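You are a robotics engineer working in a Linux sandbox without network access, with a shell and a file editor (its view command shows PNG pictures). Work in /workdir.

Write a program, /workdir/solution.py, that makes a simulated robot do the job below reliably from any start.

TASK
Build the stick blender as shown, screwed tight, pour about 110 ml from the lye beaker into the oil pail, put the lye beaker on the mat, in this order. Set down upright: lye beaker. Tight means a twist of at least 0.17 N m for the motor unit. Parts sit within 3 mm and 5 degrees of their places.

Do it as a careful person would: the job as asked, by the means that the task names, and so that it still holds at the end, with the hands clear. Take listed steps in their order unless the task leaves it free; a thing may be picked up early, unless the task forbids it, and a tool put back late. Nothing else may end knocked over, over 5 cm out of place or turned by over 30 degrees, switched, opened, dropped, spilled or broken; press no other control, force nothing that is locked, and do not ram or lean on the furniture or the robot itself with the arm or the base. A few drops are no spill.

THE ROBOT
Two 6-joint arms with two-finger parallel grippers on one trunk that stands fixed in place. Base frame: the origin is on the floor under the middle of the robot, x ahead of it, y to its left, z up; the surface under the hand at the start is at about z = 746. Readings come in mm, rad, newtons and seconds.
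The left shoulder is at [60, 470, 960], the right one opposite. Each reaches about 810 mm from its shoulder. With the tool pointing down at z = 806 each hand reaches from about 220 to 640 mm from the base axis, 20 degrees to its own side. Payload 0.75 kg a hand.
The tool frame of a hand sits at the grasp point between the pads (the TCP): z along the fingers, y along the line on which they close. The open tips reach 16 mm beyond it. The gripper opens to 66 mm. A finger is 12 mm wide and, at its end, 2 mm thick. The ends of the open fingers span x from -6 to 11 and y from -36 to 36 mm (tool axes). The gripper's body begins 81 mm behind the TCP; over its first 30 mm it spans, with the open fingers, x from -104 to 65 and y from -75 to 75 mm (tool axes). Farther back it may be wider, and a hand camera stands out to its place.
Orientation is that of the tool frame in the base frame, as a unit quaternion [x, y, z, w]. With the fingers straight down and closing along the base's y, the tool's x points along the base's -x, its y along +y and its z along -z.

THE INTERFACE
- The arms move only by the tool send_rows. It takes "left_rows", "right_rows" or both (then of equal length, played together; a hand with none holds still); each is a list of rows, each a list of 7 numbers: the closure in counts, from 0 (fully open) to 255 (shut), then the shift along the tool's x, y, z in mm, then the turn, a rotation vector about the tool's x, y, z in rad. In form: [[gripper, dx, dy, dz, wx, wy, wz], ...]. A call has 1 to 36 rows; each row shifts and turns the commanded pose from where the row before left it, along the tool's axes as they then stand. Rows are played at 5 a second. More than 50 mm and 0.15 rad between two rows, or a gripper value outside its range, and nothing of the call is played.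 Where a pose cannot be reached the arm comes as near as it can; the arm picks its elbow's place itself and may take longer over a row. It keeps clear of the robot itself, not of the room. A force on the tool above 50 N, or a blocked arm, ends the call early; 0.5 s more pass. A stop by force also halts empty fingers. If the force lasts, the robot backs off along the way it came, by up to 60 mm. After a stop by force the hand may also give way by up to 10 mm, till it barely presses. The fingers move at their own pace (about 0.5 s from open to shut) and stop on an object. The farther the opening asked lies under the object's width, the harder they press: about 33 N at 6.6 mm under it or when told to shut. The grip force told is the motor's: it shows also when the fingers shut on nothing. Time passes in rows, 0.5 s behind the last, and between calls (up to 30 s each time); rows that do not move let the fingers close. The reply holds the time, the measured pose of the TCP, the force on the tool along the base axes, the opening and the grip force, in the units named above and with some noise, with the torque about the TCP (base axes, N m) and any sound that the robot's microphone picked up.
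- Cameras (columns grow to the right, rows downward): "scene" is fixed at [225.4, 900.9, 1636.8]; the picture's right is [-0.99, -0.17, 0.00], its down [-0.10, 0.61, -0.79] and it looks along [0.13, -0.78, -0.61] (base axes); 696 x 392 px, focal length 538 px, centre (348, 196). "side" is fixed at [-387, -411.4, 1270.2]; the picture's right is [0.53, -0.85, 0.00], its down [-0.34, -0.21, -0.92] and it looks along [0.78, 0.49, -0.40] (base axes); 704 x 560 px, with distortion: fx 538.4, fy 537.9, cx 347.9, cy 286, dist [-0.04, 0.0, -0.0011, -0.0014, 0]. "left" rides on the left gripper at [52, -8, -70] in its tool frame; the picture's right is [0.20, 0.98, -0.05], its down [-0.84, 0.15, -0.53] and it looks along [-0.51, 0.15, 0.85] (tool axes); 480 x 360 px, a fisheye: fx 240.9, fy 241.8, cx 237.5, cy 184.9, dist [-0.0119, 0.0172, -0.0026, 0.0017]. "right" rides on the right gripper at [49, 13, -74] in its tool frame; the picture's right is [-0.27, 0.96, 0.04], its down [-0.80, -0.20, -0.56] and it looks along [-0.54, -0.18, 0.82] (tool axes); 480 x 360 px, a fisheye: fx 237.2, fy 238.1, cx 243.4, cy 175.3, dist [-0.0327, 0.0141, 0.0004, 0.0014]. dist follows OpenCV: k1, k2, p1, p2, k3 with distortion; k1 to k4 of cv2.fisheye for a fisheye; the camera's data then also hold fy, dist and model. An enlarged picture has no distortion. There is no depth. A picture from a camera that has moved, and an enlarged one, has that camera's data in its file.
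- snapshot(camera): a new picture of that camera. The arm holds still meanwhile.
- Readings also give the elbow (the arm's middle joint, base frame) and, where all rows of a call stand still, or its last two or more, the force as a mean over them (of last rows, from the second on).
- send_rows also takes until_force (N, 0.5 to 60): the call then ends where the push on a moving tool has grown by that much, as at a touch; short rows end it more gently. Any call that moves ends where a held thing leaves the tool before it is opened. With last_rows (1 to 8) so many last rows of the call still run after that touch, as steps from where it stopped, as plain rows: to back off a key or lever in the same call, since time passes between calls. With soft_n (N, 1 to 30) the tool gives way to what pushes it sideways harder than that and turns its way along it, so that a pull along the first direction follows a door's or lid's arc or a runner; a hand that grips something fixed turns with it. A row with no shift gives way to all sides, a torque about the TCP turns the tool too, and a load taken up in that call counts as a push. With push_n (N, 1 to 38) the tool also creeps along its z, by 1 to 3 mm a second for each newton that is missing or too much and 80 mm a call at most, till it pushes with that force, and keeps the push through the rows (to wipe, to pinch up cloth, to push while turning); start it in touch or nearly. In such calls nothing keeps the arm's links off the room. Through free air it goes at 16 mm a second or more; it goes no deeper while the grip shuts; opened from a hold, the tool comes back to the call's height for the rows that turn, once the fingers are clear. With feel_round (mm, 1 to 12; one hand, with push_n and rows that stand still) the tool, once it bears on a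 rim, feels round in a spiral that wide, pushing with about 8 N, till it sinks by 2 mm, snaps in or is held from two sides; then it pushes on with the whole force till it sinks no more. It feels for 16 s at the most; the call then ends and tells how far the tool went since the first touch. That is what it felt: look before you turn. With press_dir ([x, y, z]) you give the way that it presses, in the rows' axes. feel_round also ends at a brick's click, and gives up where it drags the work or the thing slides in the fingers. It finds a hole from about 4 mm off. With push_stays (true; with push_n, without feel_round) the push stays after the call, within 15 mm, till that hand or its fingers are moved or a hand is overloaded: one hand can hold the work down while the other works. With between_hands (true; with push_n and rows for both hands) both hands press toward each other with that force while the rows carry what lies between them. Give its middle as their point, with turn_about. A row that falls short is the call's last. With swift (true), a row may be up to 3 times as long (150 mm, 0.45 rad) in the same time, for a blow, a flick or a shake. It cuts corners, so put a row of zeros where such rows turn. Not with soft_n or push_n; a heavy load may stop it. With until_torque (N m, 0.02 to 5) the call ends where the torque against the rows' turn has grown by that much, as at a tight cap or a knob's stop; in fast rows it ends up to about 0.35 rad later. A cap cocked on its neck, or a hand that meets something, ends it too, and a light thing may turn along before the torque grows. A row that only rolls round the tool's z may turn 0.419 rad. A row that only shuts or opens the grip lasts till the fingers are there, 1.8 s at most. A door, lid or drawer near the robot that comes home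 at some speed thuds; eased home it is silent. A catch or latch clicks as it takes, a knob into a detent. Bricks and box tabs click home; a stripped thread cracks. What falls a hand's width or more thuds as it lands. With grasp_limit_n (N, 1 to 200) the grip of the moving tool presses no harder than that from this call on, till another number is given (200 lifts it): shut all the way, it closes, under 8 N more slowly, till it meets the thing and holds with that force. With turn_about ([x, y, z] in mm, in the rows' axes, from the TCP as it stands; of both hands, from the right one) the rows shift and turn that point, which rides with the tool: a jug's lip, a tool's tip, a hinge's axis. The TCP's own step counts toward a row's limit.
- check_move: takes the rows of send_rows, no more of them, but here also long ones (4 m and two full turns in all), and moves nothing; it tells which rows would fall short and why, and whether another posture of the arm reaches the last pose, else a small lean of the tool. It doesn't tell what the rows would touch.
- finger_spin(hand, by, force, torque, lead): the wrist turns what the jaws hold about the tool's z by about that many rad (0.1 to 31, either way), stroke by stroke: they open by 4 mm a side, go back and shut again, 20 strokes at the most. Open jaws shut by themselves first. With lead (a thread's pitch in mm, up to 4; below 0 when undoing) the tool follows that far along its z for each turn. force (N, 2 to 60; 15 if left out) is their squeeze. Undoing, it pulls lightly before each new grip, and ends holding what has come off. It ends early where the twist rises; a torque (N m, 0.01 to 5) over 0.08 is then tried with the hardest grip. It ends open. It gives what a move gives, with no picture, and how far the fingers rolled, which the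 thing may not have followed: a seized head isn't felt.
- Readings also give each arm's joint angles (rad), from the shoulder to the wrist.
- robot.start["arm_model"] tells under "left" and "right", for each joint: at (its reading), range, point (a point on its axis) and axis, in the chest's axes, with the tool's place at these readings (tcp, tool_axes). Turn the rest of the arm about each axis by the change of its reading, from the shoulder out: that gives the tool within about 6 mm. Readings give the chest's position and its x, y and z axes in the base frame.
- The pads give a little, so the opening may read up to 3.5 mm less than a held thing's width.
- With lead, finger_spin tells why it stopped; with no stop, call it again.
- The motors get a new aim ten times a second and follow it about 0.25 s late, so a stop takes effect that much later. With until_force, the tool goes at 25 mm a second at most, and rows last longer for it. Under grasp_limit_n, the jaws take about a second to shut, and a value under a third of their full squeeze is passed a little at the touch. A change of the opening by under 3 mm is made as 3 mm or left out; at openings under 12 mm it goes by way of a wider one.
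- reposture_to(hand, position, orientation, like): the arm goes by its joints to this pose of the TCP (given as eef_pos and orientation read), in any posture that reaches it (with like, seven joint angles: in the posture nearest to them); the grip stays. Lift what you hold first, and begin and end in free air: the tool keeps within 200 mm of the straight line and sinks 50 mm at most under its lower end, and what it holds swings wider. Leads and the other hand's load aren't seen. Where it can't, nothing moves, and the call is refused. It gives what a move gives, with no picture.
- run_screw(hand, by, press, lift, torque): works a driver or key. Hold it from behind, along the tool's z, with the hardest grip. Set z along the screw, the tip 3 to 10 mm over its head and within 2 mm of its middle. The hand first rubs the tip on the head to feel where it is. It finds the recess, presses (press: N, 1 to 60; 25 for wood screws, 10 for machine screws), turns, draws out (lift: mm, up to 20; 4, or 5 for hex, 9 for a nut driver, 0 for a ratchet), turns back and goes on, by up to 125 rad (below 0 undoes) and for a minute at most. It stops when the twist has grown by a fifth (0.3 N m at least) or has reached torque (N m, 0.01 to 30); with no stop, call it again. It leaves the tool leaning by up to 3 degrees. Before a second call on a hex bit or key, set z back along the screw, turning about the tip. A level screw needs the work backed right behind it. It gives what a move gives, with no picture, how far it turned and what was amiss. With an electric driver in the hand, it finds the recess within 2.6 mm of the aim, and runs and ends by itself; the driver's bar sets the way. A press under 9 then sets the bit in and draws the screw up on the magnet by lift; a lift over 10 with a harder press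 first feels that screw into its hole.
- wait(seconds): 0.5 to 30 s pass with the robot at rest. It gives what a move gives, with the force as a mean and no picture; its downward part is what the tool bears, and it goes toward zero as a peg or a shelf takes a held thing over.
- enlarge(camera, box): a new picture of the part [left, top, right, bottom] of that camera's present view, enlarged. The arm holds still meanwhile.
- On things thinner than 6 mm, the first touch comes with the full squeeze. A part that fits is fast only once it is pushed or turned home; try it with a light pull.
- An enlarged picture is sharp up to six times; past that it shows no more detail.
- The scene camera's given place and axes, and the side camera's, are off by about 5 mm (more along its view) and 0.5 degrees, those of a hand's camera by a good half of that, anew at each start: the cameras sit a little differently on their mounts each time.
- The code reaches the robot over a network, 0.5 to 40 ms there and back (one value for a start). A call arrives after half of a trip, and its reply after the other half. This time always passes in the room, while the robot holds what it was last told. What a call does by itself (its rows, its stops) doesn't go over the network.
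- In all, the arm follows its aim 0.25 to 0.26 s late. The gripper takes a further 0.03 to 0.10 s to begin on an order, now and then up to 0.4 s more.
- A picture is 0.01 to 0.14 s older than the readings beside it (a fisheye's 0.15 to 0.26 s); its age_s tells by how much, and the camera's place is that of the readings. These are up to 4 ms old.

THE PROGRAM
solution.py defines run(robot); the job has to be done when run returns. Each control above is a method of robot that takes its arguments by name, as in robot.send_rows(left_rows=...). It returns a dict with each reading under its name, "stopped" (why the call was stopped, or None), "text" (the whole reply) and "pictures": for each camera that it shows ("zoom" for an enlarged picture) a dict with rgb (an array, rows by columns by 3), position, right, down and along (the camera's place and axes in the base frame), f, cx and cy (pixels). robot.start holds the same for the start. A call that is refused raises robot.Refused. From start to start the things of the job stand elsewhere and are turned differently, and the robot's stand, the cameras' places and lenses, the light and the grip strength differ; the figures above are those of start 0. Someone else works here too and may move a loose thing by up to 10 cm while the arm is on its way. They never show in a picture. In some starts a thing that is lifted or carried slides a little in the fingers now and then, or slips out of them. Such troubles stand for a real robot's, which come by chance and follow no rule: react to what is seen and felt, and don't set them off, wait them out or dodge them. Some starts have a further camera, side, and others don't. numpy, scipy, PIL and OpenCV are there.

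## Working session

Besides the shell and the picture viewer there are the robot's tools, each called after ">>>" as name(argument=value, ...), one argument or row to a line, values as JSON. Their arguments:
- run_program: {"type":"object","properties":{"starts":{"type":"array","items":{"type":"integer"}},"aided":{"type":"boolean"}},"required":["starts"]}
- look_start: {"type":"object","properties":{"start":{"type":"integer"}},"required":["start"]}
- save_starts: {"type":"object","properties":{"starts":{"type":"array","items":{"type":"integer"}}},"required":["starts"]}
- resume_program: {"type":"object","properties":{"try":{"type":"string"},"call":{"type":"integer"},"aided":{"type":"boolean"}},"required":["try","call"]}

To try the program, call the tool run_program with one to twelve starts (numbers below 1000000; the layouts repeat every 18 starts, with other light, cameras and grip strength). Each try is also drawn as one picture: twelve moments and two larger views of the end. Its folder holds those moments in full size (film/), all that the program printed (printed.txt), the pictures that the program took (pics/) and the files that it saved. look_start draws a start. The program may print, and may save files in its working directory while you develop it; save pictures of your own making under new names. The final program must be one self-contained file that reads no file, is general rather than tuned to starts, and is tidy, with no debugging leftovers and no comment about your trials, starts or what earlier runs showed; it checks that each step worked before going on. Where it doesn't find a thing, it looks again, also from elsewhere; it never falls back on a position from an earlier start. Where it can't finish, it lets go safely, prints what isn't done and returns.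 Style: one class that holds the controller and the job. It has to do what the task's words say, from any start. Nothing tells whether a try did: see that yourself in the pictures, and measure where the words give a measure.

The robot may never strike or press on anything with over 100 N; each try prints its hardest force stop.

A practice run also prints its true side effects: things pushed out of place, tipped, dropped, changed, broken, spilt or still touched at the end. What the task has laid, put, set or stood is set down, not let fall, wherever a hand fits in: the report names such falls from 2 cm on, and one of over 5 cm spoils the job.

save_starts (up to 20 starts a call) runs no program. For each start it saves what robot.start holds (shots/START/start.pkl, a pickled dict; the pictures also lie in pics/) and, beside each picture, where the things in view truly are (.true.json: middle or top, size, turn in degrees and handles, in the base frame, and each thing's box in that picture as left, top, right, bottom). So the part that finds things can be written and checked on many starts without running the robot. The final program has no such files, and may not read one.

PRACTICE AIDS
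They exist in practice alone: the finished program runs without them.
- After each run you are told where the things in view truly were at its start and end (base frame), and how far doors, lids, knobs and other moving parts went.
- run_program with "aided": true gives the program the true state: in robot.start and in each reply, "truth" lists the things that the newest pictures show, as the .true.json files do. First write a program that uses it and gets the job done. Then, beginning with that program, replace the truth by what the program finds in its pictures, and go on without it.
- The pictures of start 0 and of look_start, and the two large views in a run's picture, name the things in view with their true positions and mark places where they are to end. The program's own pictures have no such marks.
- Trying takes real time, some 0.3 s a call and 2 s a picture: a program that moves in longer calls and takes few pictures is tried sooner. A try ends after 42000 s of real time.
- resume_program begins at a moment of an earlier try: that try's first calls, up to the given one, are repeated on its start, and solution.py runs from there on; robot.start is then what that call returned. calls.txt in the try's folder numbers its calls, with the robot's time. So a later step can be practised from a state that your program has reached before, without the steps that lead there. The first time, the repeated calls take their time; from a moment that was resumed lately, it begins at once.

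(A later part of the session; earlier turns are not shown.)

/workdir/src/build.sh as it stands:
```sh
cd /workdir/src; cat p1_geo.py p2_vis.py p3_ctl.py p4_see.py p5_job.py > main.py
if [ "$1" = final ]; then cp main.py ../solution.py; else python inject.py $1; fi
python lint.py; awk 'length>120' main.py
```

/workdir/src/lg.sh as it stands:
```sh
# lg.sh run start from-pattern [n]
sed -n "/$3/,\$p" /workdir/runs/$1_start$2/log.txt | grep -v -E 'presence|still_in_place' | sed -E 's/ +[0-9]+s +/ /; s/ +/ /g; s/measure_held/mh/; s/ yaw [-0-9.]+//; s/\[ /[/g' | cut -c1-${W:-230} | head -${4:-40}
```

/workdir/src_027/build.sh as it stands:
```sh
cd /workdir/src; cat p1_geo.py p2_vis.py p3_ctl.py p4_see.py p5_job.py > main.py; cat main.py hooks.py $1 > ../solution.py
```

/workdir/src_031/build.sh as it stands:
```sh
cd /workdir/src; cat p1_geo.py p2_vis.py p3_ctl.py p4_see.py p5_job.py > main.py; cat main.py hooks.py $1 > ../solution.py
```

>>> resume_program(
  try="055_start9102",
  call=580,
  aided=true,
)

```text
start 9102: the program ran to its end; ended at 968 s after 194 calls; force stops 0; side effects: none; picture: runs/056_start9102/film.png
truly, at the start (base frame, mm): beater rod middle [455.0, 211.0, 820.0], turned -151.0 degrees; blender shaft middle [365.0, 121.0, 817.0], turned -27.0 degrees; drive coupling middle [307.0, 42.0, 760.0], turned 15.0 degrees; motor unit middle [371.0, 300.0, 776.0], turned 166.0 degrees; battery pack middle [533.0, 170.0, 773.0], turned 161.0 degrees; lye beaker middle [605.0, -109.0, 798.0], turned -132.0 degrees; oil pail middle [388.0, -94.0, 798.0], turned -160.0 degrees; mat top [564.0, -322.0, 753.0], turned -83.0 degrees
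truly, at the end (base frame, mm): beater rod middle [502.0, 24.0, 843.0], turned -131.0 degrees; blender shaft middle [502.0, 24.0, 832.0], turned 176.0 degrees; drive coupling middle [502.0, 24.0, 913.0], turned 70.0 degrees; motor unit middle [502.0, 24.0, 947.0], turned 82.0 degrees; battery pack middle [502.0, 24.0, 1021.0], turned -158.0 degrees; lye beaker middle [566.0, -318.0, 801.0], turned -98.0 degrees; oil pail middle [388.0, -94.0, 798.0], turned -160.0 degrees; mat top [564.0, -322.0, 753.0], turned -83.0 degrees
```

```bash
cd /workdir && W=170 sh src/lg.sh 056 9102 'free_hands' 30; cd src && sh build.sh final && md5sum ../solution.py && cd .. && diff src_048/main.py solution.py
```

```text
580 free_hands =========== 001_free_hands.pkl
585 PRINT looking for the battery
596 find battery True 002
596 find_again battery [520.3 154.5 26.9] tilt 40.0 | true-est [0.3 0. 0.1] tilt 40 
597 mount =========== battery 003_mount.pkl
597 choose_grasp battery margin 6.0 left cost 0.60 pitch 0.60 q [-0.5 0.81 1.02 -0.3 1.28 1.83]
628 mh n=4 pad [2.7 0.2 35.3] battery [502.6 28.9 321.2] tilt 2.4 | true-est [0.4 0.9 0.8] tilt 3 010 foot [1.1 4. 50.8] 
634 mh n=4 pad [2.5 0.3 35.7] battery [503.7 26.3 295. ] tilt 0.3 | true-est [0.4 0.5 -0. ] tilt 0 015 foot [2.4 0.6 24.6] 
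645 lower 0.7 
650 mh n=4 pad [3.8 0.6 35.6] battery [501.2 25.5 270.9] tilt 2.0 | true-est [0.9 0.3 1.1] tilt 0 020 foot [0.6 -0.3 0.5] 
660 !! send_rows None ['heard: snap']
662 click_home True max F 31 at [0.2 -0.5 -0.6] 
671 check_seat -0.2 battery [501.1 26. 270.3] tilt 0.2 | true-est [-0. 0.8 0.7] tilt 0 021
673 pour_lye =========== 022_pour_lye.pkl
673 choose_grasp beaker margin 6.0 right cost 1.50 pitch 0.45 q [0.39 0.72 1.55 1.71 0.64 -2.18]
696 close_on True gap 54.7 
697 plan_pour 1.25 [0.35 0.87 0. ] 
708 mh n=3 pad [-1. -0.5 56.8] beaker [292.9 -125.6 190.9] tilt 1.0 | true-est [0.2 -0.9 0.1] tilt 1 034 
714 level_in pail 35.5 peak 0.41 035
720 mh n=4 pad [-0.1 -0.6 56.3] beaker [304.9 -122.3 144.3] tilt 44.4 | true-est [0.1 -0.2 -0.3] tilt 44 040 
727 level_in pail 41.4 peak 0.32 041
727 pour tilt 84.9 (84.4) poured 111.3 fill 119.2 pics 53 true tilt 84 [{'n': 727}, {'n': 727}]
729 PRINT the pail has taken about 111 ml of the beaker's 119 ml
729 put_beaker_on_mat =========== 042_put_beaker_on_mat.pkl
732 carry_over beaker [563. -318. 3.] 043
743 mh n=4 pad [1.1 -0.3 57. ] beaker [566.5 -316.6 195.9] tilt 1.7 | true-est [-0.5 0.5 0.1] tilt 2 049 
760 lower 0.2 
768 free_hands =========== 052_free_hands.pkl
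774 PRINT all done
6ad5105d0ed6dc82f2f388c99d681549  ../solution.py
237a238
> PROPPED_TILT = 0.7
257a259,265
> def propped_stance(form, scale):
>     """The pose of the battery when it rests on both its spigot and its rim, with its middle over the origin."""
>     tipped = turn(Y, PROPPED_TILT) @ shift(-UP * scale * form.height / 2)
>     corners = scale * np.insert(form.profile[:, :2], 1, 0, axis=1)
>     return shift(-UP * apply(tipped, corners)[:, Z].min()) @ tipped
> 
> 
281a290,294
> def tilt_to_keep(rest):
>     """The tilt at which so many ml stay in the beaker."""
>     return np.interp(-rest, -beaker_keeps(TILTS), TILTS)
> 
> 
487,488c500,503
< CARRY_HEIGHT = 116.0  # of the beaker's foot: above the pail
< LIP_INSET, RIM_GAP = 33.0, 14.0  # how far the beaker's lip is inside the pail's rim, and its wall from that rim
---
> CARRY_HEIGHT = 145.0  # of the beaker's foot: above the pail, however low the beaker hangs in the fingers
> LIP_INSET = 55.0  # how far the beaker's lip is inside the pail's rim at full tilt
> LIP_HEIGHTS = np.radians([0, 50, 90]), [CARRY_HEIGHT + SHAPES["beaker"].height, 149, 109]  # at these tilts
> SAFE_SLIDE = 16.0  # how far the beaker may have slid in the fingers and still be poured from
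560a576
>         self.undone = []
1129,1130c1145,1146
<         upright = STANDING if thing.form.slab is None else SQUARE
<         self.put(thing, pose, LEANING if thing.name == "leaflet" else upright if abs(pose[Z, Z]) > 0.5 else LYING)
---
>         upright, steepness = STANDING if thing.form.slab is None else SQUARE, abs(pose[Z, Z])
>         self.put(thing, pose, upright if steepness > 0.9 else LEANING if steepness > 0.35 else LYING)
1142a1159,1161
>             if thing.name == "battery":
>                 toppled.append(
>                     self.search(thing, looks, propped_stance(thing.form, thing.scale.value), (0, 2 * np.pi), area))
1292c1311
<         """Notes how a held thing has slid or swung between the pads."""
---
>         """Notes how a held thing has slid or swung between the pads: a little, unless it shows better farther off."""
1296c1315
<         def best_near(swing, slide, tile, blur):
---
>         def best_near(swing, slide, tile, blur, reluctance=0.002):
1299c1318
<             scores -= 0.002 * norm(slide + tile, axis=1) + 0.15 * abs(swing)
---
>             scores -= reluctance * norm(slide + tile, axis=1) + 0.15 * abs(swing)
1302a1322,1327
>         def presence_once_fitted(find):
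>             self.put(thing, inv(tool) @ find.pose, HELD, thing.holder)
>             self.fit([Record(**vars(look)) for look in looks], [thing], [3, 2.5, 2, 1.5, 1])
>             return self.presence(thing, looks)
> 
>         swings, side = np.arange(-10, 11) * 0.035, HANDLING[thing.name].width / 3 + 7
1305,1308c1330,1336
<         finds = ranked(best_near(swing, 0, coarse, 1.3) for swing in np.arange(-10, 11) * 0.035)
<         finds = ranked(best_near(find.swing + more, find.slide, fine, 0.6)
<                        for find in [*finds[:3], Record(swing=0, slide=0)] for more in np.arange(-2, 3) * 0.012)
<         self.put(thing, inv(tool) @ finds[0].pose, HELD, thing.holder)
---
>         all_over = np.column_stack(grid(np.arange(-side, side, 2), 0, -np.arange(0, 1.1 * thing.form.height, 3)))
>         finds = ranked(best_near(swing, 0, coarse, 1.3) for swing in swings)
>         near = ranked(best_near(find.swing + more, find.slide, fine, 0.6)
>                       for find in [*finds[:3], Record(swing=0, slide=0)] for more in np.arange(-2, 3) * 0.012)[0]
>         far = ranked(best_near(swing, place(inv(pose) @ pads), all_over, 1.3, 0) for swing in swings[::2])
>         best = max(near, *far[:3], key=lambda find: presence_once_fitted(find) + 0.04 * (find is near))
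>         self.put(thing, inv(tool) @ best.pose, HELD, thing.holder)
1363,1364c1391,1392
<     def lifted(thing, tools):
<         return shift(UP * (CARRY_HEIGHT if thing.name == "beaker" else LIFT)) @ tools
---
>     def lifted(thing, tools, share=1.0):
>         return shift(UP * share * (CARRY_HEIGHT if thing.name == "beaker" else LIFT)) @ tools
1521,1525c1549,1557
<     def set_down(self, arm, thing, pose):
<         goal = pose @ self.present_grasp(thing)
<         self.settle(arm, shift(UP * LIFT / 2) @ goal, within=1.5)
<         self.lower(arm, goal)
<         self.put_on_table(thing, pose)
---
>     def set_down(self, arm, thing, pose, below=()):
>         """Lowers a thing to a pose and lets it go; where touch and sight disagree, it first looks and feels again."""
>         for _ in range(3):
>             self.measure_held(thing, below)
>             goal = pose @ self.present_grasp(thing)
>             self.settle(arm, self.lifted(thing, goal, 0.5), within=1.5)
>             if abs(self.lower(arm, goal)) < 8:
>                 break
>         self.put_on_table(thing, shift((place(self.tool(arm)) - place(goal)) * [1, 1, 0]) @ pose)
1548c1580
<         above = (handling.entry - handling.seat) * part.scale.value + 2 * HOVER
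---
>         above = (handling.entry - handling.seat) * part.scale.value + 3 * HOVER
1582,1584c1614
<             pose = self.carry_over(arm, thing, poses)
<             self.measure_held(thing, [])
<             self.set_down(arm, thing, pose)
---
>             self.set_down(arm, thing, self.carry_over(arm, thing, poses))
1842,1844c1872,1874
<         height = np.minimum(LIP_INSET / np.tan(tilts) + RIM_GAP / np.sin(tilts) + pail.form.height,
<                             beaker.height * np.cos(tilts) + CARRY_HEIGHT)
<         lips = (height + extra)[..., None] * UP + [LIP_INSET - bore("pail", pail.form.height), 0, 0]
---
>         ahead = LIP_INSET * np.sin(tilts) - bore("pail", pail.form.height)
>         height = np.interp(tilts, *LIP_HEIGHTS) + extra * np.sin(tilts)
>         lips = np.stack(np.broadcast_arrays(ahead, 0, height), -1)
1870a1901,1907
>     def check_hold(self, beaker):
>         """Looks how the beaker sits in the fingers; if it has slid far, it has to be set down and taken anew."""
>         self.measure_held(beaker, ["pail"])
>         slide = norm(apply(self.present_grasp(beaker), PAD[None]) - UP * HANDLING["beaker"].grip)
>         if slide > SAFE_SLIDE:
>             raise RuntimeError(f"the beaker has slid by {slide:.0f} mm in the fingers")
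> 
1898c1935
<         self.measure_held(beaker, ["pail"])
---
>         self.check_hold(beaker)
1903a1941,1943
>             last, tilt = tilt, tilt_to_keep(self.fill + 25)  # just short of where the lye begins to run
>             self.tilt_beaker(arm, plan.way, last, tilt)
>             self.check_hold(beaker)
1905c1945
<                 last, tilt = tilt, np.interp(-rest, -beaker_keeps(TILTS), TILTS)
---
>                 last, tilt = tilt, tilt_to_keep(rest)
1911a1952,1953
>             else:
>                 self.undone.append("get the whole dose into the pail")
1929,1930c1971
<         self.measure_held(beaker, ["mat"])
<         self.set_down(arm, beaker, pose)
---
>         self.set_down(arm, beaker, pose, ["mat"])
1988a2030
>         self.undone += [name for name, _ in steps]
1990,1991c2032,2033
<             steps.append(("clear the hands", self.park_both))
<         print("not done: " + ", ".join(name for name, _ in steps) if steps else "all done")
---
>             self.undone.append("clear the hands")
>         print("not done: " + ", ".join(self.undone) if self.undone else "all done")
```

View /workdir/runs/056_start9102/film.png

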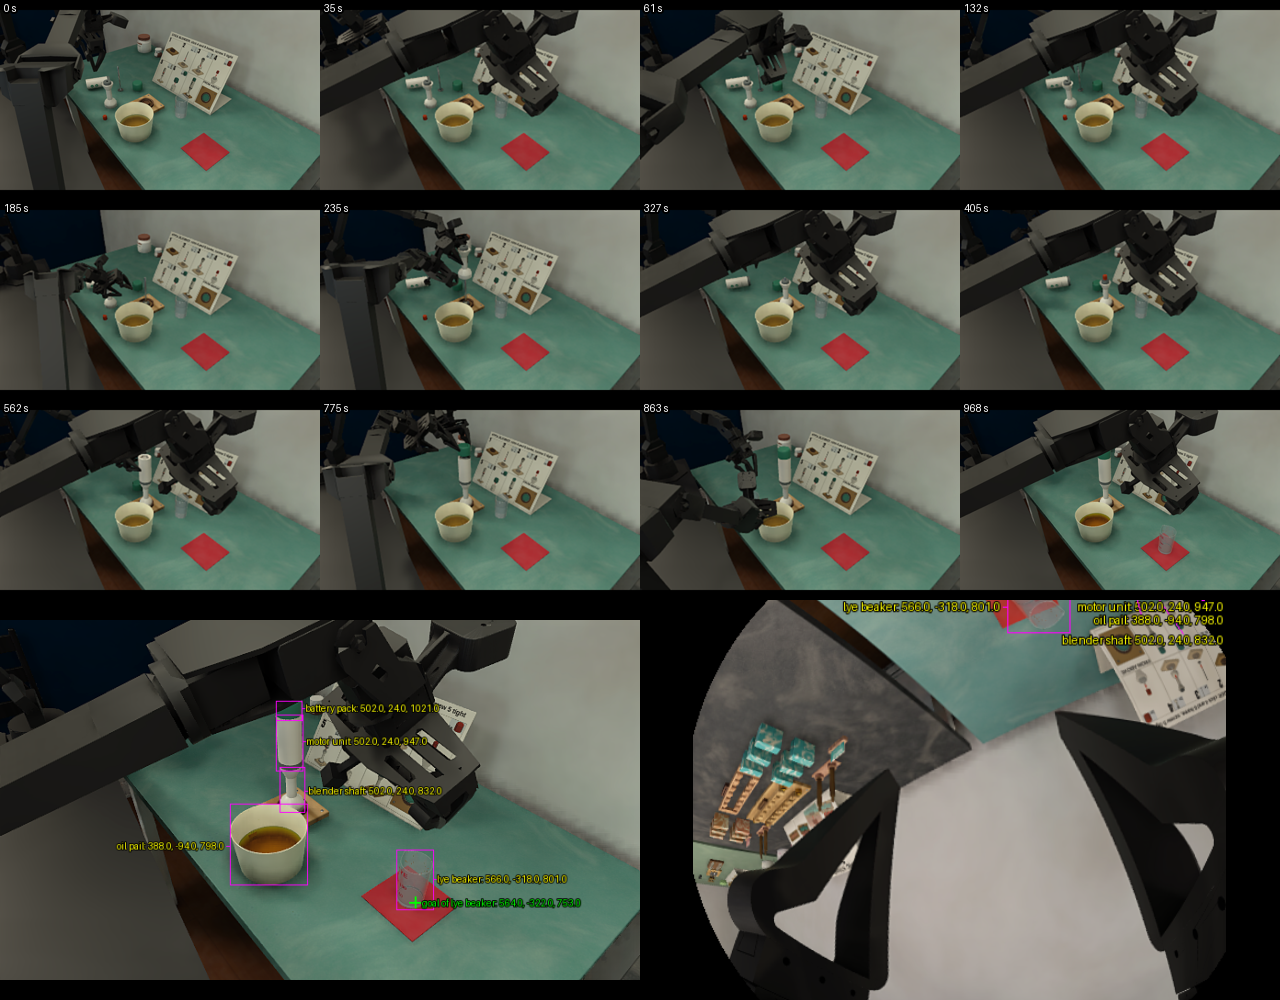

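```bash
cd /workdir && rm -rf src_057 && cp -r src src_057; grep -n -i -E "truth|pickle|open\(|imwrite|debug|TODO|trace" solution.py; cmp solution.py src/main.py && echo clean
```

```text
clean
```

>>> run_program(
  starts=[9222,9223,9224,9225,9226,9227,9228,9229,9230,9231,9232,9233],
)

```text
start 9222: the program ran to its end; ended at 1072 s after 855 calls; force stops 0; side effects: none; picture: runs/057_start9222/film.png
truly, at the start (base frame, mm): beater rod middle [221.0, 93.0, 812.0], turned -22.0 degrees; blender shaft middle [301.0, 182.0, 808.0], turned 154.0 degrees; drive coupling middle [522.0, -27.0, 746.0], turned 136.0 degrees; motor unit middle [382.0, 320.0, 764.0], turned -142.0 degrees; battery pack middle [254.0, 327.0, 761.0], turned -139.0 degrees; lye beaker middle [521.0, -154.0, 783.0], turned -22.0 degrees; oil pail middle [347.0, -193.0, 783.0], turned 109.0 degrees; mat top [459.0, -362.0, 739.0], turned -87.0 degrees
truly, at the end (base frame, mm): beater rod middle [420.0, -13.0, 837.0], turned -96.0 degrees; blender shaft middle [421.0, -13.0, 825.0], turned 111.0 degrees; drive coupling middle [420.0, -13.0, 913.0], turned -167.0 degrees; motor unit middle [421.0, -13.0, 951.0], turned 77.0 degrees; battery pack middle [421.0, -13.0, 1030.0], turned 97.0 degrees; lye beaker middle [458.0, -360.0, 786.0], turned -21.0 degrees; oil pail middle [347.0, -193.0, 783.0], turned 109.0 degrees; mat top [459.0, -362.0, 739.0], turned -87.0 degrees
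looking for the motor
the motor takes a twist of about 0.21 N m
the motor takes a twist of about 0.83 N m
trouble: the left arm was stopped: stopped in row 4 (left hand): the held thing left the tool; the commanded pose is now the measured one
looking for the battery
the pail has taken about 118 ml of the beaker's 120 ml
all done

start 9223: the program ran to its end; ended at 901 s after 693 calls; force stops 0; side effects: none; picture: runs/057_start9223/film.png
truly, at the start (base frame, mm): beater rod middle [285.0, 263.0, 807.0], turned 43.0 degrees; blender shaft middle [498.0, 362.0, 804.0], turned 1.0 degrees; drive coupling middle [389.0, 90.0, 747.0], turned 75.0 degrees; motor unit middle [474.0, 96.0, 763.0], turned -47.0 degrees; battery pack middle [406.0, 253.0, 760.0], turned 118.0 degrees; lye beaker middle [343.0, -202.0, 785.0], turned 110.0 degrees; oil pail middle [275.0, -1.0, 785.0], turned -21.0 degrees; mat top [433.0, -373.0, 740.0], turned -92.0 degrees
truly, at the end (base frame, mm): beater rod middle [425.0, -23.0, 830.0], turned 66.0 degrees; blender shaft middle [424.0, -23.0, 820.0], turned -87.0 degrees; drive coupling middle [425.0, -23.0, 902.0], turned 152.0 degrees; motor unit middle [424.0, -23.0, 936.0], turned 95.0 degrees; battery pack middle [424.0, -23.0, 1010.0], turned -142.0 degrees; lye beaker middle [437.0, -372.0, 788.0], turned 107.0 degrees; oil pail middle [275.0, -1.0, 785.0], turned -21.0 degrees; mat top [433.0, -373.0, 740.0], turned -92.0 degrees
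the motor takes a twist of about 0.22 N m
the motor takes a twist of about 0.47 N m
the pail has taken about 117 ml of the beaker's 120 ml
all done

start 9224: the program ran to its end; ended at 979 s after 740 calls; force stops 0; side effects: none; picture: runs/057_start9224/film.png
truly, at the start (base frame, mm): beater rod middle [270.0, 173.0, 824.0], turned 81.0 degrees; blender shaft middle [222.0, 299.0, 821.0], turned 151.0 degrees; drive coupling middle [345.0, 517.0, 758.0], turned 26.0 degrees; motor unit middle [321.0, 320.0, 776.0], turned 86.0 degrees; battery pack middle [478.0, 336.0, 773.0], turned -147.0 degrees; lye beaker middle [373.0, -148.0, 795.0], turned -110.0 degrees; oil pail middle [453.0, 34.0, 795.0], turned 20.0 degrees; mat top [521.0, -146.0, 750.0], turned -79.0 degrees
truly, at the end (base frame, mm): beater rod middle [435.0, 193.0, 850.0], turned 108.0 degrees; blender shaft middle [435.0, 194.0, 838.0], turned -175.0 degrees; drive coupling middle [435.0, 193.0, 928.0], turned 170.0 degrees; motor unit middle [435.0, 194.0, 966.0], turned 108.0 degrees; battery pack middle [435.0, 194.0, 1047.0], turned -137.0 degrees; lye beaker middle [522.0, -145.0, 798.0], turned -141.0 degrees; oil pail middle [453.0, 34.0, 795.0], turned 20.0 degrees; mat top [521.0, -146.0, 750.0], turned -79.0 degrees
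the motor takes a twist of about 0.29 N m
the motor takes a twist of about 0.46 N m
the pail has taken about 115 ml of the beaker's 120 ml
all done

start 9225: the program ran to its end; ended at 906 s after 734 calls; force stops 0; side effects: none; picture: runs/057_start9225/film.png
truly, at the start (base frame, mm): beater rod middle [340.0, 188.0, 810.0], turned -169.0 degrees; blender shaft middle [628.0, 298.0, 808.0], turned 31.0 degrees; drive coupling middle [519.0, 48.0, 751.0], turned 96.0 degrees; motor unit middle [403.0, 74.0, 767.0], turned -172.0 degrees; battery pack middle [349.0, -34.0, 764.0], turned 53.0 degrees; lye beaker middle [371.0, -383.0, 789.0], turned 128.0 degrees; oil pail middle [385.0, -212.0, 790.0], turned 67.0 degrees; mat top [477.0, -415.0, 745.0], turned -94.0 degrees
truly, at the end (base frame, mm): beater rod middle [480.0, -65.0, 833.0], turned 94.0 degrees; blender shaft middle [480.0, -65.0, 823.0], turned -2.0 degrees; drive coupling middle [479.0, -65.0, 902.0], turned 139.0 degrees; motor unit middle [480.0, -65.0, 936.0], turned 162.0 degrees; battery pack middle [480.0, -65.0, 1008.0], turned 115.0 degrees; lye beaker middle [479.0, -414.0, 792.0], turned 138.0 degrees; oil pail middle [385.0, -212.0, 790.0], turned 67.0 degrees; mat top [477.0, -415.0, 745.0], turned -94.0 degrees
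the motor takes a twist of about 0.26 N m
the motor takes a twist of about 0.47 N m
the pail has taken about 118 ml of the beaker's 121 ml
all done

start 9226: the program ran to its end; ended at 993 s after 761 calls; force stops 0; side effects: none; picture: runs/057_start9226/film.png
truly, at the start (base frame, mm): beater rod middle [535.0, 19.0, 818.0], turned 11.0 degrees; blender shaft middle [347.0, 346.0, 815.0], turned -179.0 degrees; drive coupling middle [296.0, 68.0, 758.0], turned 47.0 degrees; motor unit middle [445.0, 463.0, 774.0], turned -63.0 degrees; battery pack middle [434.0, 187.0, 771.0], turned -54.0 degrees; lye beaker middle [298.0, -99.0, 796.0], turned 30.0 degrees; oil pail middle [478.0, -100.0, 796.0], turned -125.0 degrees; mat top [430.0, -313.0, 752.0], turned -94.0 degrees
truly, at the end (base frame, mm): beater rod middle [436.0, 38.0, 840.0], turned -15.0 degrees; blender shaft middle [435.0, 38.0, 830.0], turned -65.0 degrees; drive coupling middle [436.0, 38.0, 910.0], turned 22.0 degrees; motor unit middle [435.0, 38.0, 944.0], turned 3.0 degrees; battery pack middle [435.0, 38.0, 1016.0], turned 15.0 degrees; lye beaker middle [431.0, -311.0, 799.0], turned 19.0 degrees; oil pail middle [478.0, -100.0, 796.0], turned -125.0 degrees; mat top [430.0, -313.0, 752.0], turned -94.0 degrees
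looking for the coupling
the motor takes a twist of about 0.34 N m
the motor takes a twist of about 0.40 N m
the pail has taken about 111 ml of the beaker's 120 ml
all done

start 9227: the program ran to its end; ended at 969 s after 750 calls; force stops 0; side effects: none; picture: runs/057_start9227/film.png
truly, at the start (base frame, mm): beater rod middle [504.0, 419.0, 816.0], turned 82.0 degrees; blender shaft middle [491.0, 278.0, 813.0], turned -104.0 degrees; drive coupling middle [295.0, 259.0, 754.0], turned 180.0 degrees; motor unit middle [400.0, 219.0, 771.0], turned 98.0 degrees; battery pack middle [642.0, 479.0, 768.0], turned 176.0 degrees; lye beaker middle [372.0, -131.0, 791.0], turned -179.0 degrees; oil pail middle [598.0, -34.0, 791.0], turned -172.0 degrees; mat top [567.0, -206.0, 747.0], turned -83.0 degrees
truly, at the end (base frame, mm): beater rod middle [507.0, 139.0, 840.0], turned 163.0 degrees; blender shaft middle [506.0, 138.0, 829.0], turned 126.0 degrees; drive coupling middle [507.0, 139.0, 914.0], turned 56.0 degrees; motor unit middle [506.0, 138.0, 950.0], turned 53.0 degrees; battery pack middle [506.0, 138.0, 1026.0], turned 124.0 degrees; lye beaker middle [568.0, -206.0, 794.0], turned -162.0 degrees; oil pail middle [598.0, -34.0, 791.0], turned -172.0 degrees; mat top [567.0, -206.0, 747.0], turned -83.0 degrees
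the motor takes a twist of about 0.14 N m
the motor takes a twist of about 0.46 N m
the pail has taken about 111 ml of the beaker's 119 ml
all done

start 9228: the program ran to its end; ended at 878 s after 682 calls; force stops 0; side effects: none; picture: runs/057_start9228/film.png
truly, at the start (base frame, mm): beater rod middle [455.0, 211.0, 820.0], turned -151.0 degrees; blender shaft middle [365.0, 121.0, 817.0], turned -27.0 degrees; drive coupling middle [307.0, 42.0, 760.0], turned 15.0 degrees; motor unit middle [371.0, 300.0, 776.0], turned 166.0 degrees; battery pack middle [533.0, 170.0, 773.0], turned 161.0 degrees; lye beaker middle [605.0, -109.0, 798.0], turned -132.0 degrees; oil pail middle [388.0, -94.0, 798.0], turned -160.0 degrees; mat top [564.0, -322.0, 753.0], turned -83.0 degrees
truly, at the end (base frame, mm): beater rod middle [502.0, 24.0, 843.0], turned -131.0 degrees; blender shaft middle [501.0, 23.0, 832.0], turned 172.0 degrees; drive coupling middle [502.0, 24.0, 913.0], turned 78.0 degrees; motor unit middle [501.0, 23.0, 947.0], turned 75.0 degrees; battery pack middle [501.0, 23.0, 1020.0], turned 152.0 degrees; lye beaker middle [564.0, -320.0, 801.0], turned -94.0 degrees; oil pail middle [388.0, -94.0, 798.0], turned -160.0 degrees; mat top [564.0, -322.0, 753.0], turned -83.0 degrees
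the motor takes a twist of about 0.22 N m
the motor takes a twist of about 0.43 N m
the pail has taken about 114 ml of the beaker's 120 ml
all done

start 9229: the program ran to its end; ended at 972 s after 742 calls; force stops 0; side effects: none; picture: runs/057_start9229/film.png
truly, at the start (base frame, mm): beater rod middle [546.0, 289.0, 807.0], turned 113.0 degrees; blender shaft middle [454.0, 259.0, 804.0], turned -55.0 degrees; drive coupling middle [347.0, 21.0, 746.0], turned -26.0 degrees; motor unit middle [565.0, -9.0, 763.0], turned -103.0 degrees; battery pack middle [276.0, 49.0, 760.0], turned 70.0 degrees; lye beaker middle [286.0, -332.0, 784.0], turned -173.0 degrees; oil pail middle [380.0, -131.0, 784.0], turned -8.0 degrees; mat top [427.0, -317.0, 740.0], turned -95.0 degrees
truly, at the end (base frame, mm): beater rod middle [436.0, 33.0, 830.0], turned 125.0 degrees; blender shaft middle [435.0, 33.0, 819.0], turned -96.0 degrees; drive coupling middle [436.0, 33.0, 901.0], turned -15.0 degrees; motor unit middle [435.0, 33.0, 935.0], turned 119.0 degrees; battery pack middle [435.0, 33.0, 1009.0], turned -159.0 degrees; lye beaker middle [426.0, -316.0, 787.0], turned 167.0 degrees; oil pail middle [380.0, -131.0, 784.0], turned -8.0 degrees; mat top [427.0, -317.0, 740.0], turned -95.0 degrees
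the motor takes a twist of about 0.48 N m
the motor takes a twist of about 0.54 N m
the pail has taken about 111 ml of the beaker's 121 ml
all done

start 9230: the program ran to its end; ended at 950 s after 723 calls; force stops 0; side effects: none; picture: runs/057_start9230/film.png
truly, at the start (base frame, mm): beater rod middle [270.0, 454.0, 816.0], turned 175.0 degrees; blender shaft middle [406.0, 525.0, 813.0], turned 83.0 degrees; drive coupling middle [331.0, 481.0, 757.0], turned -30.0 degrees; motor unit middle [297.0, 326.0, 773.0], turned -55.0 degrees; battery pack middle [411.0, 415.0, 770.0], turned 110.0 degrees; lye beaker middle [352.0, -39.0, 795.0], turned -94.0 degrees; oil pail middle [554.0, 76.0, 795.0], turned 6.0 degrees; mat top [567.0, -91.0, 750.0], turned -75.0 degrees
truly, at the end (base frame, mm): beater rod middle [459.0, 242.0, 839.0], turned 16.0 degrees; blender shaft middle [459.0, 242.0, 828.0], turned 46.0 degrees; drive coupling middle [459.0, 242.0, 909.0], turned -31.0 degrees; motor unit middle [459.0, 242.0, 942.0], turned 173.0 degrees; battery pack middle [459.0, 242.0, 1015.0], turned 89.0 degrees; lye beaker middle [568.0, -92.0, 798.0], turned -115.0 degrees; oil pail middle [554.0, 76.0, 795.0], turned 6.0 degrees; mat top [567.0, -91.0, 750.0], turned -75.0 degrees
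the motor takes a twist of about 0.23 N m
the motor takes a twist of about 0.48 N m
the pail has taken about 114 ml of the beaker's 121 ml
all done

start 9231: the program ran to its end; ended at 883 s after 666 calls; force stops 0; side effects: none; picture: runs/057_start9231/film.png
truly, at the start (base frame, mm): beater rod middle [546.0, -11.0, 830.0], turned 59.0 degrees; blender shaft middle [323.0, 207.0, 827.0], turned 141.0 degrees; drive coupling middle [416.0, 262.0, 762.0], turned -117.0 degrees; motor unit middle [266.0, 44.0, 780.0], turned -90.0 degrees; battery pack middle [481.0, 192.0, 777.0], turned 88.0 degrees; lye beaker middle [242.0, -172.0, 799.0], turned 98.0 degrees; oil pail middle [384.0, -118.0, 799.0], turned -86.0 degrees; mat top [404.0, -324.0, 754.0], turned -100.0 degrees
truly, at the end (base frame, mm): beater rod middle [445.0, 24.0, 856.0], turned 10.0 degrees; blender shaft middle [444.0, 24.0, 844.0], turned 60.0 degrees; drive coupling middle [445.0, 24.0, 936.0], turned -58.0 degrees; motor unit middle [444.0, 24.0, 975.0], turned 31.0 degrees; battery pack middle [444.0, 24.0, 1058.0], turned 87.0 degrees; lye beaker middle [405.0, -323.0, 802.0], turned 73.0 degrees; oil pail middle [384.0, -118.0, 799.0], turned -86.0 degrees; mat top [404.0, -324.0, 754.0], turned -100.0 degrees
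the motor takes a twist of about 0.23 N m
the motor takes a twist of about 0.74 N m
the pail has taken about 113 ml of the beaker's 121 ml
all done

start 9232: the program ran to its end; ended at 930 s after 738 calls; force stops 0; side effects: none; picture: runs/057_start9232/film.png
truly, at the start (base frame, mm): beater rod middle [316.0, 199.0, 816.0], turned -10.0 degrees; blender shaft middle [393.0, 161.0, 813.0], turned 2.0 degrees; drive coupling middle [369.0, 48.0, 751.0], turned -1.0 degrees; motor unit middle [563.0, 105.0, 769.0], turned -168.0 degrees; battery pack middle [340.0, -23.0, 766.0], turned 139.0 degrees; lye beaker middle [380.0, -250.0, 789.0], turned -158.0 degrees; oil pail middle [537.0, -255.0, 789.0], turned 119.0 degrees; mat top [496.0, -380.0, 744.0], turned -96.0 degrees
truly, at the end (base frame, mm): beater rod middle [513.0, -30.0, 840.0], turned -58.0 degrees; blender shaft middle [513.0, -29.0, 829.0], turned -29.0 degrees; drive coupling middle [513.0, -29.0, 916.0], turned 63.0 degrees; motor unit middle [513.0, -29.0, 953.0], turned 11.0 degrees; battery pack middle [513.0, -29.0, 1031.0], turned 110.0 degrees; lye beaker middle [496.0, -379.0, 792.0], turned -154.0 degrees; oil pail middle [537.0, -255.0, 789.0], turned 119.0 degrees; mat top [496.0, -380.0, 744.0], turned -96.0 degrees
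looking for the motor
the motor takes a twist of about 0.40 N m
the motor takes a twist of about 0.45 N m
the pail has taken about 117 ml of the beaker's 119 ml
all done

start 9233: the program ran to its end; ended at 890 s after 681 calls; force stops 0; side effects: none; picture: runs/057_start9233/film.png
truly, at the start (base frame, mm): beater rod middle [314.0, 108.0, 810.0], turned -114.0 degrees; blender shaft middle [530.0, 315.0, 807.0], turned -161.0 degrees; drive coupling middle [260.0, 354.0, 746.0], turned 100.0 degrees; motor unit middle [408.0, 239.0, 763.0], turned -91.0 degrees; battery pack middle [336.0, 297.0, 760.0], turned -84.0 degrees; lye beaker middle [273.0, -288.0, 783.0], turned 44.0 degrees; oil pail middle [378.0, -95.0, 783.0], turned -172.0 degrees; mat top [423.0, -290.0, 738.0], turned -94.0 degrees
truly, at the end (base frame, mm): beater rod middle [430.0, 60.0, 834.0], turned -75.0 degrees; blender shaft middle [429.0, 60.0, 823.0], turned 102.0 degrees; drive coupling middle [430.0, 60.0, 910.0], turned 84.0 degrees; motor unit middle [429.0, 60.0, 946.0], turned 125.0 degrees; battery pack middle [429.0, 60.0, 1025.0], turned -64.0 degrees; lye beaker middle [423.0, -291.0, 786.0], turned 25.0 degrees; oil pail middle [378.0, -95.0, 783.0], turned -172.0 degrees; mat top [423.0, -290.0, 738.0], turned -94.0 degrees
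the motor takes a twist of about 0.30 N m
the motor takes a twist of about 0.68 N m
the pail has taken about 111 ml of the beaker's 119 ml
all done
```

View /workdir/runs/057_start9222/film.png

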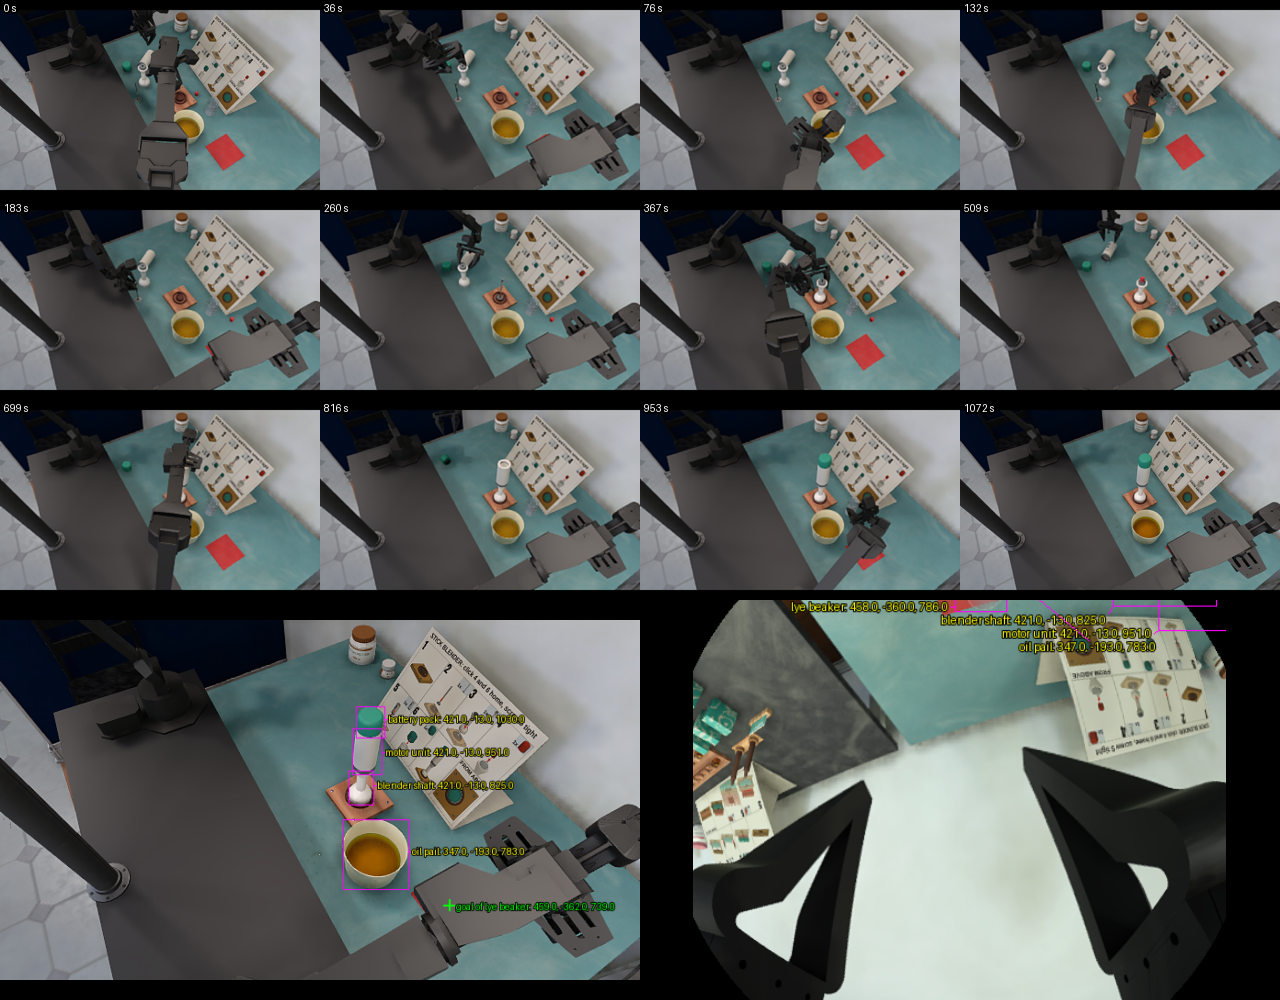

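>>> run_program(
  starts=[9234,9235,9236,9237,9238,9239],
)

```text
start 9234: the program ran to its end; ended at 970 s after 757 calls; force stops 0; side effects: none; picture: runs/058_start9234/film.png
truly, at the start (base frame, mm): beater rod middle [422.0, 267.0, 821.0], turned -65.0 degrees; blender shaft middle [326.0, 3.0, 818.0], turned 133.0 degrees; drive coupling middle [305.0, -68.0, 756.0], turned -77.0 degrees; motor unit middle [559.0, 163.0, 774.0], turned -73.0 degrees; battery pack middle [612.0, 252.0, 771.0], turned -20.0 degrees; lye beaker middle [306.0, -178.0, 793.0], turned 25.0 degrees; oil pail middle [491.0, -131.0, 794.0], turned -164.0 degrees; mat top [438.0, -331.0, 749.0], turned -104.0 degrees
truly, at the end (base frame, mm): beater rod middle [500.0, 14.0, 846.0], turned 19.0 degrees; blender shaft middle [501.0, 14.0, 835.0], turned 78.0 degrees; drive coupling middle [500.0, 14.0, 922.0], turned -18.0 degrees; motor unit middle [501.0, 14.0, 959.0], turned 20.0 degrees; battery pack middle [501.0, 14.0, 1038.0], turned -30.0 degrees; lye beaker middle [438.0, -330.0, 796.0], turned -5.0 degrees; oil pail middle [491.0, -131.0, 794.0], turned -164.0 degrees; mat top [438.0, -331.0, 749.0], turned -104.0 degrees
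the motor takes a twist of about 0.20 N m
the motor takes a twist of about 0.57 N m
looking for the battery
looking for the battery
the pail has taken about 118 ml of the beaker's 120 ml
all done

start 9235: the program ran to its end; ended at 924 s after 725 calls; force stops 0; side effects: none; picture: runs/058_start9235/film.png
truly, at the start (base frame, mm): beater rod middle [362.0, 162.0, 802.0], turned -54.0 degrees; blender shaft middle [550.0, 207.0, 799.0], turned 136.0 degrees; drive coupling middle [339.0, 218.0, 744.0], turned -132.0 degrees; motor unit middle [289.0, 417.0, 760.0], turned -110.0 degrees; battery pack middle [354.0, -10.0, 757.0], turned 135.0 degrees; lye beaker middle [409.0, -335.0, 782.0], turned 10.0 degrees; oil pail middle [388.0, -202.0, 782.0], turned 98.0 degrees; mat top [522.0, -365.0, 738.0], turned -84.0 degrees
truly, at the end (base frame, mm): beater rod middle [467.0, -19.0, 824.0], turned 172.0 degrees; blender shaft middle [468.0, -19.0, 814.0], turned -41.0 degrees; drive coupling middle [467.0, -19.0, 893.0], turned -122.0 degrees; motor unit middle [468.0, -19.0, 926.0], turned 13.0 degrees; battery pack middle [468.0, -19.0, 997.0], turned -166.0 degrees; lye beaker middle [522.0, -360.0, 785.0], turned 0.0 degrees; oil pail middle [388.0, -202.0, 782.0], turned 98.0 degrees; mat top [522.0, -365.0, 738.0], turned -84.0 degrees
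the motor takes a twist of about 0.22 N m
the motor takes a twist of about 0.60 N m
the pail has taken about 120 ml of the beaker's 121 ml
all done

start 9236: the program ran to its end; ended at 921 s after 710 calls; force stops 0; side effects: none; picture: runs/058_start9236/film.png
truly, at the start (base frame, mm): beater rod middle [248.0, 30.0, 809.0], turned 85.0 degrees; blender shaft middle [503.0, 218.0, 806.0], turned -123.0 degrees; drive coupling middle [537.0, -5.0, 747.0], turned 113.0 degrees; motor unit middle [309.0, 206.0, 764.0], turned 104.0 degrees; battery pack middle [432.0, 126.0, 761.0], turned -83.0 degrees; lye beaker middle [227.0, -91.0, 784.0], turned 21.0 degrees; oil pail middle [417.0, -188.0, 785.0], turned -153.0 degrees; mat top [445.0, -343.0, 740.0], turned -85.0 degrees
truly, at the end (base frame, mm): beater rod middle [396.0, 4.0, 833.0], turned -151.0 degrees; blender shaft middle [395.0, 4.0, 822.0], turned -154.0 degrees; drive coupling middle [396.0, 4.0, 906.0], turned 162.0 degrees; motor unit middle [395.0, 4.0, 942.0], turned 39.0 degrees; battery pack middle [395.0, 4.0, 1018.0], turned -85.0 degrees; lye beaker middle [447.0, -343.0, 787.0], turned -79.0 degrees; oil pail middle [417.0, -188.0, 785.0], turned -153.0 degrees; mat top [445.0, -343.0, 740.0], turned -85.0 degrees
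the motor takes a twist of about 0.31 N m
the motor takes a twist of about 0.34 N m
the pail has taken about 115 ml of the beaker's 120 ml
all done

start 9237: the program ran to its end; ended at 944 s after 704 calls; force stops 0; side effects: none; picture: runs/058_start9237/film.png
truly, at the start (base frame, mm): beater rod middle [270.0, 382.0, 822.0], turned 62.0 degrees; blender shaft middle [263.0, 10.0, 819.0], turned -174.0 degrees; drive coupling middle [425.0, 392.0, 759.0], turned 95.0 degrees; motor unit middle [454.0, 273.0, 776.0], turned -17.0 degrees; battery pack middle [300.0, 90.0, 773.0], turned -52.0 degrees; lye beaker middle [345.0, -174.0, 797.0], turned 52.0 degrees; oil pail middle [483.0, -119.0, 797.0], turned 90.0 degrees; mat top [520.0, -259.0, 752.0], turned -80.0 degrees
truly, at the end (base frame, mm): beater rod middle [442.0, 83.0, 846.0], turned -120.0 degrees; blender shaft middle [442.0, 84.0, 835.0], turned -109.0 degrees; drive coupling middle [442.0, 83.0, 920.0], turned -50.0 degrees; motor unit middle [442.0, 84.0, 956.0], turned -26.0 degrees; battery pack middle [442.0, 84.0, 1033.0], turned -77.0 degrees; lye beaker middle [521.0, -258.0, 800.0], turned 64.0 degrees; oil pail middle [483.0, -119.0, 797.0], turned 90.0 degrees; mat top [520.0, -259.0, 752.0], turned -80.0 degrees
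the motor takes a twist of about 0.15 N m
the motor takes a twist of about 0.41 N m
the pail has taken about 106 ml of the beaker's 120 ml
all done

start 9238: the program ran to its end; ended at 892 s after 689 calls; force stops 0; side effects: none; picture: runs/058_start9238/film.png
truly, at the start (base frame, mm): beater rod middle [354.0, 220.0, 811.0], turned -168.0 degrees; blender shaft middle [359.0, 115.0, 808.0], turned 111.0 degrees; drive coupling middle [566.0, -102.0, 748.0], turned 51.0 degrees; motor unit middle [545.0, 411.0, 765.0], turned -49.0 degrees; battery pack middle [472.0, 138.0, 762.0], turned 9.0 degrees; lye beaker middle [487.0, -225.0, 785.0], turned -83.0 degrees; oil pail middle [317.0, -84.0, 785.0], turned -139.0 degrees; mat top [427.0, -355.0, 740.0], turned -98.0 degrees
truly, at the end (base frame, mm): beater rod middle [459.0, -6.0, 835.0], turned -165.0 degrees; blender shaft middle [459.0, -6.0, 824.0], turned 2.0 degrees; drive coupling middle [459.0, -6.0, 910.0], turned 94.0 degrees; motor unit middle [459.0, -6.0, 946.0], turned 76.0 degrees; battery pack middle [459.0, -6.0, 1024.0], turned -2.0 degrees; lye beaker middle [426.0, -356.0, 788.0], turned -98.0 degrees; oil pail middle [317.0, -84.0, 785.0], turned -139.0 degrees; mat top [427.0, -355.0, 740.0], turned -98.0 degrees
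the motor takes a twist of about 0.13 N m
the motor takes a twist of about 0.53 N m
the pail has taken about 114 ml of the beaker's 120 ml
all done

start 9239: the program ran to its end; ended at 886 s after 676 calls; force stops 0; side effects: none; picture: runs/058_start9239/film.png
truly, at the start (base frame, mm): beater rod middle [547.0, 163.0, 819.0], turned 12.0 degrees; blender shaft middle [377.0, 418.0, 816.0], turned 173.0 degrees; drive coupling middle [287.0, 57.0, 753.0], turned -41.0 degrees; motor unit middle [352.0, 179.0, 771.0], turned 25.0 degrees; battery pack middle [435.0, 297.0, 768.0], turned 42.0 degrees; lye beaker middle [378.0, -345.0, 790.0], turned 168.0 degrees; oil pail middle [521.0, -45.0, 790.0], turned -96.0 degrees; mat top [541.0, -260.0, 746.0], turned -76.0 degrees
truly, at the end (base frame, mm): beater rod middle [438.0, 75.0, 844.0], turned 110.0 degrees; blender shaft middle [438.0, 75.0, 833.0], turned 140.0 degrees; drive coupling middle [438.0, 75.0, 922.0], turned 111.0 degrees; motor unit middle [438.0, 75.0, 959.0], turned 92.0 degrees; battery pack middle [438.0, 75.0, 1039.0], turned 52.0 degrees; lye beaker middle [542.0, -261.0, 793.0], turned -171.0 degrees; oil pail middle [521.0, -45.0, 790.0], turned -96.0 degrees; mat top [541.0, -260.0, 746.0], turned -76.0 degrees
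the motor takes a twist of about 0.19 N m
the motor takes a twist of about 0.51 N m
the pail has taken about 117 ml of the beaker's 119 ml
looking for the beaker
all done
```

View /workdir/runs/058_start9239/film.png

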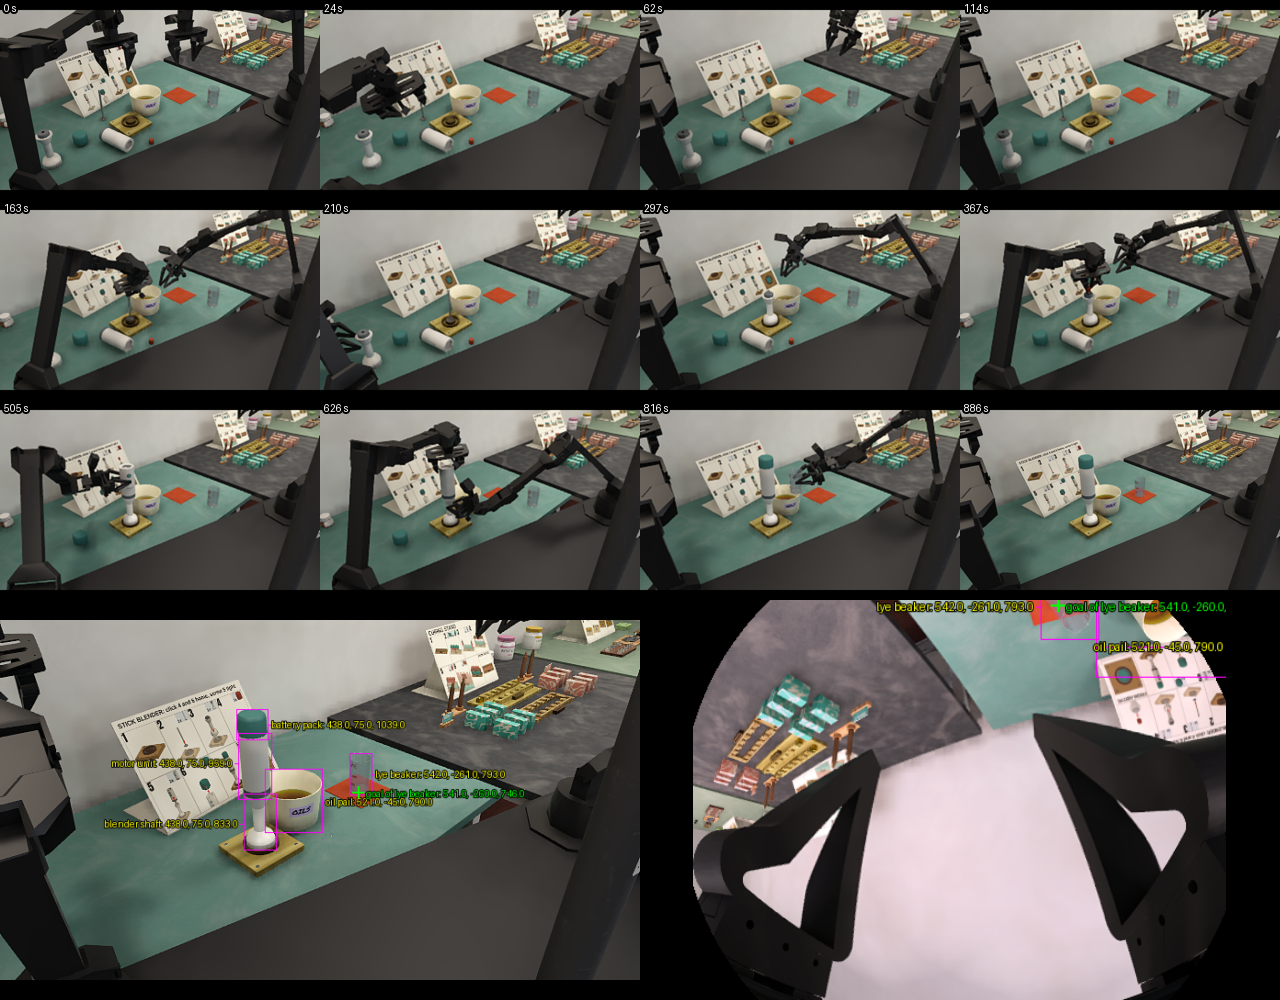

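```bash
cd /workdir && md5sum solution.py runs/057_start9222/solution.py runs/058_start9239/solution.py; grep -n -E "^(import|from) " solution.py; grep -c "^class " solution.py
```

```text
6ad5105d0ed6dc82f2f388c99d681549  solution.py
6ad5105d0ed6dc82f2f388c99d681549  runs/057_start9222/solution.py
6ad5105d0ed6dc82f2f388c99d681549  runs/058_start9239/solution.py
9:import itertools
10:from functools import partial
11:from types import SimpleNamespace as Record
13:import cv2
14:import numpy as np
15:from numpy.linalg import inv, norm
16:from scipy.sparse.csgraph import dijkstra
17:from scipy.spatial.transform import Rotation
1
```

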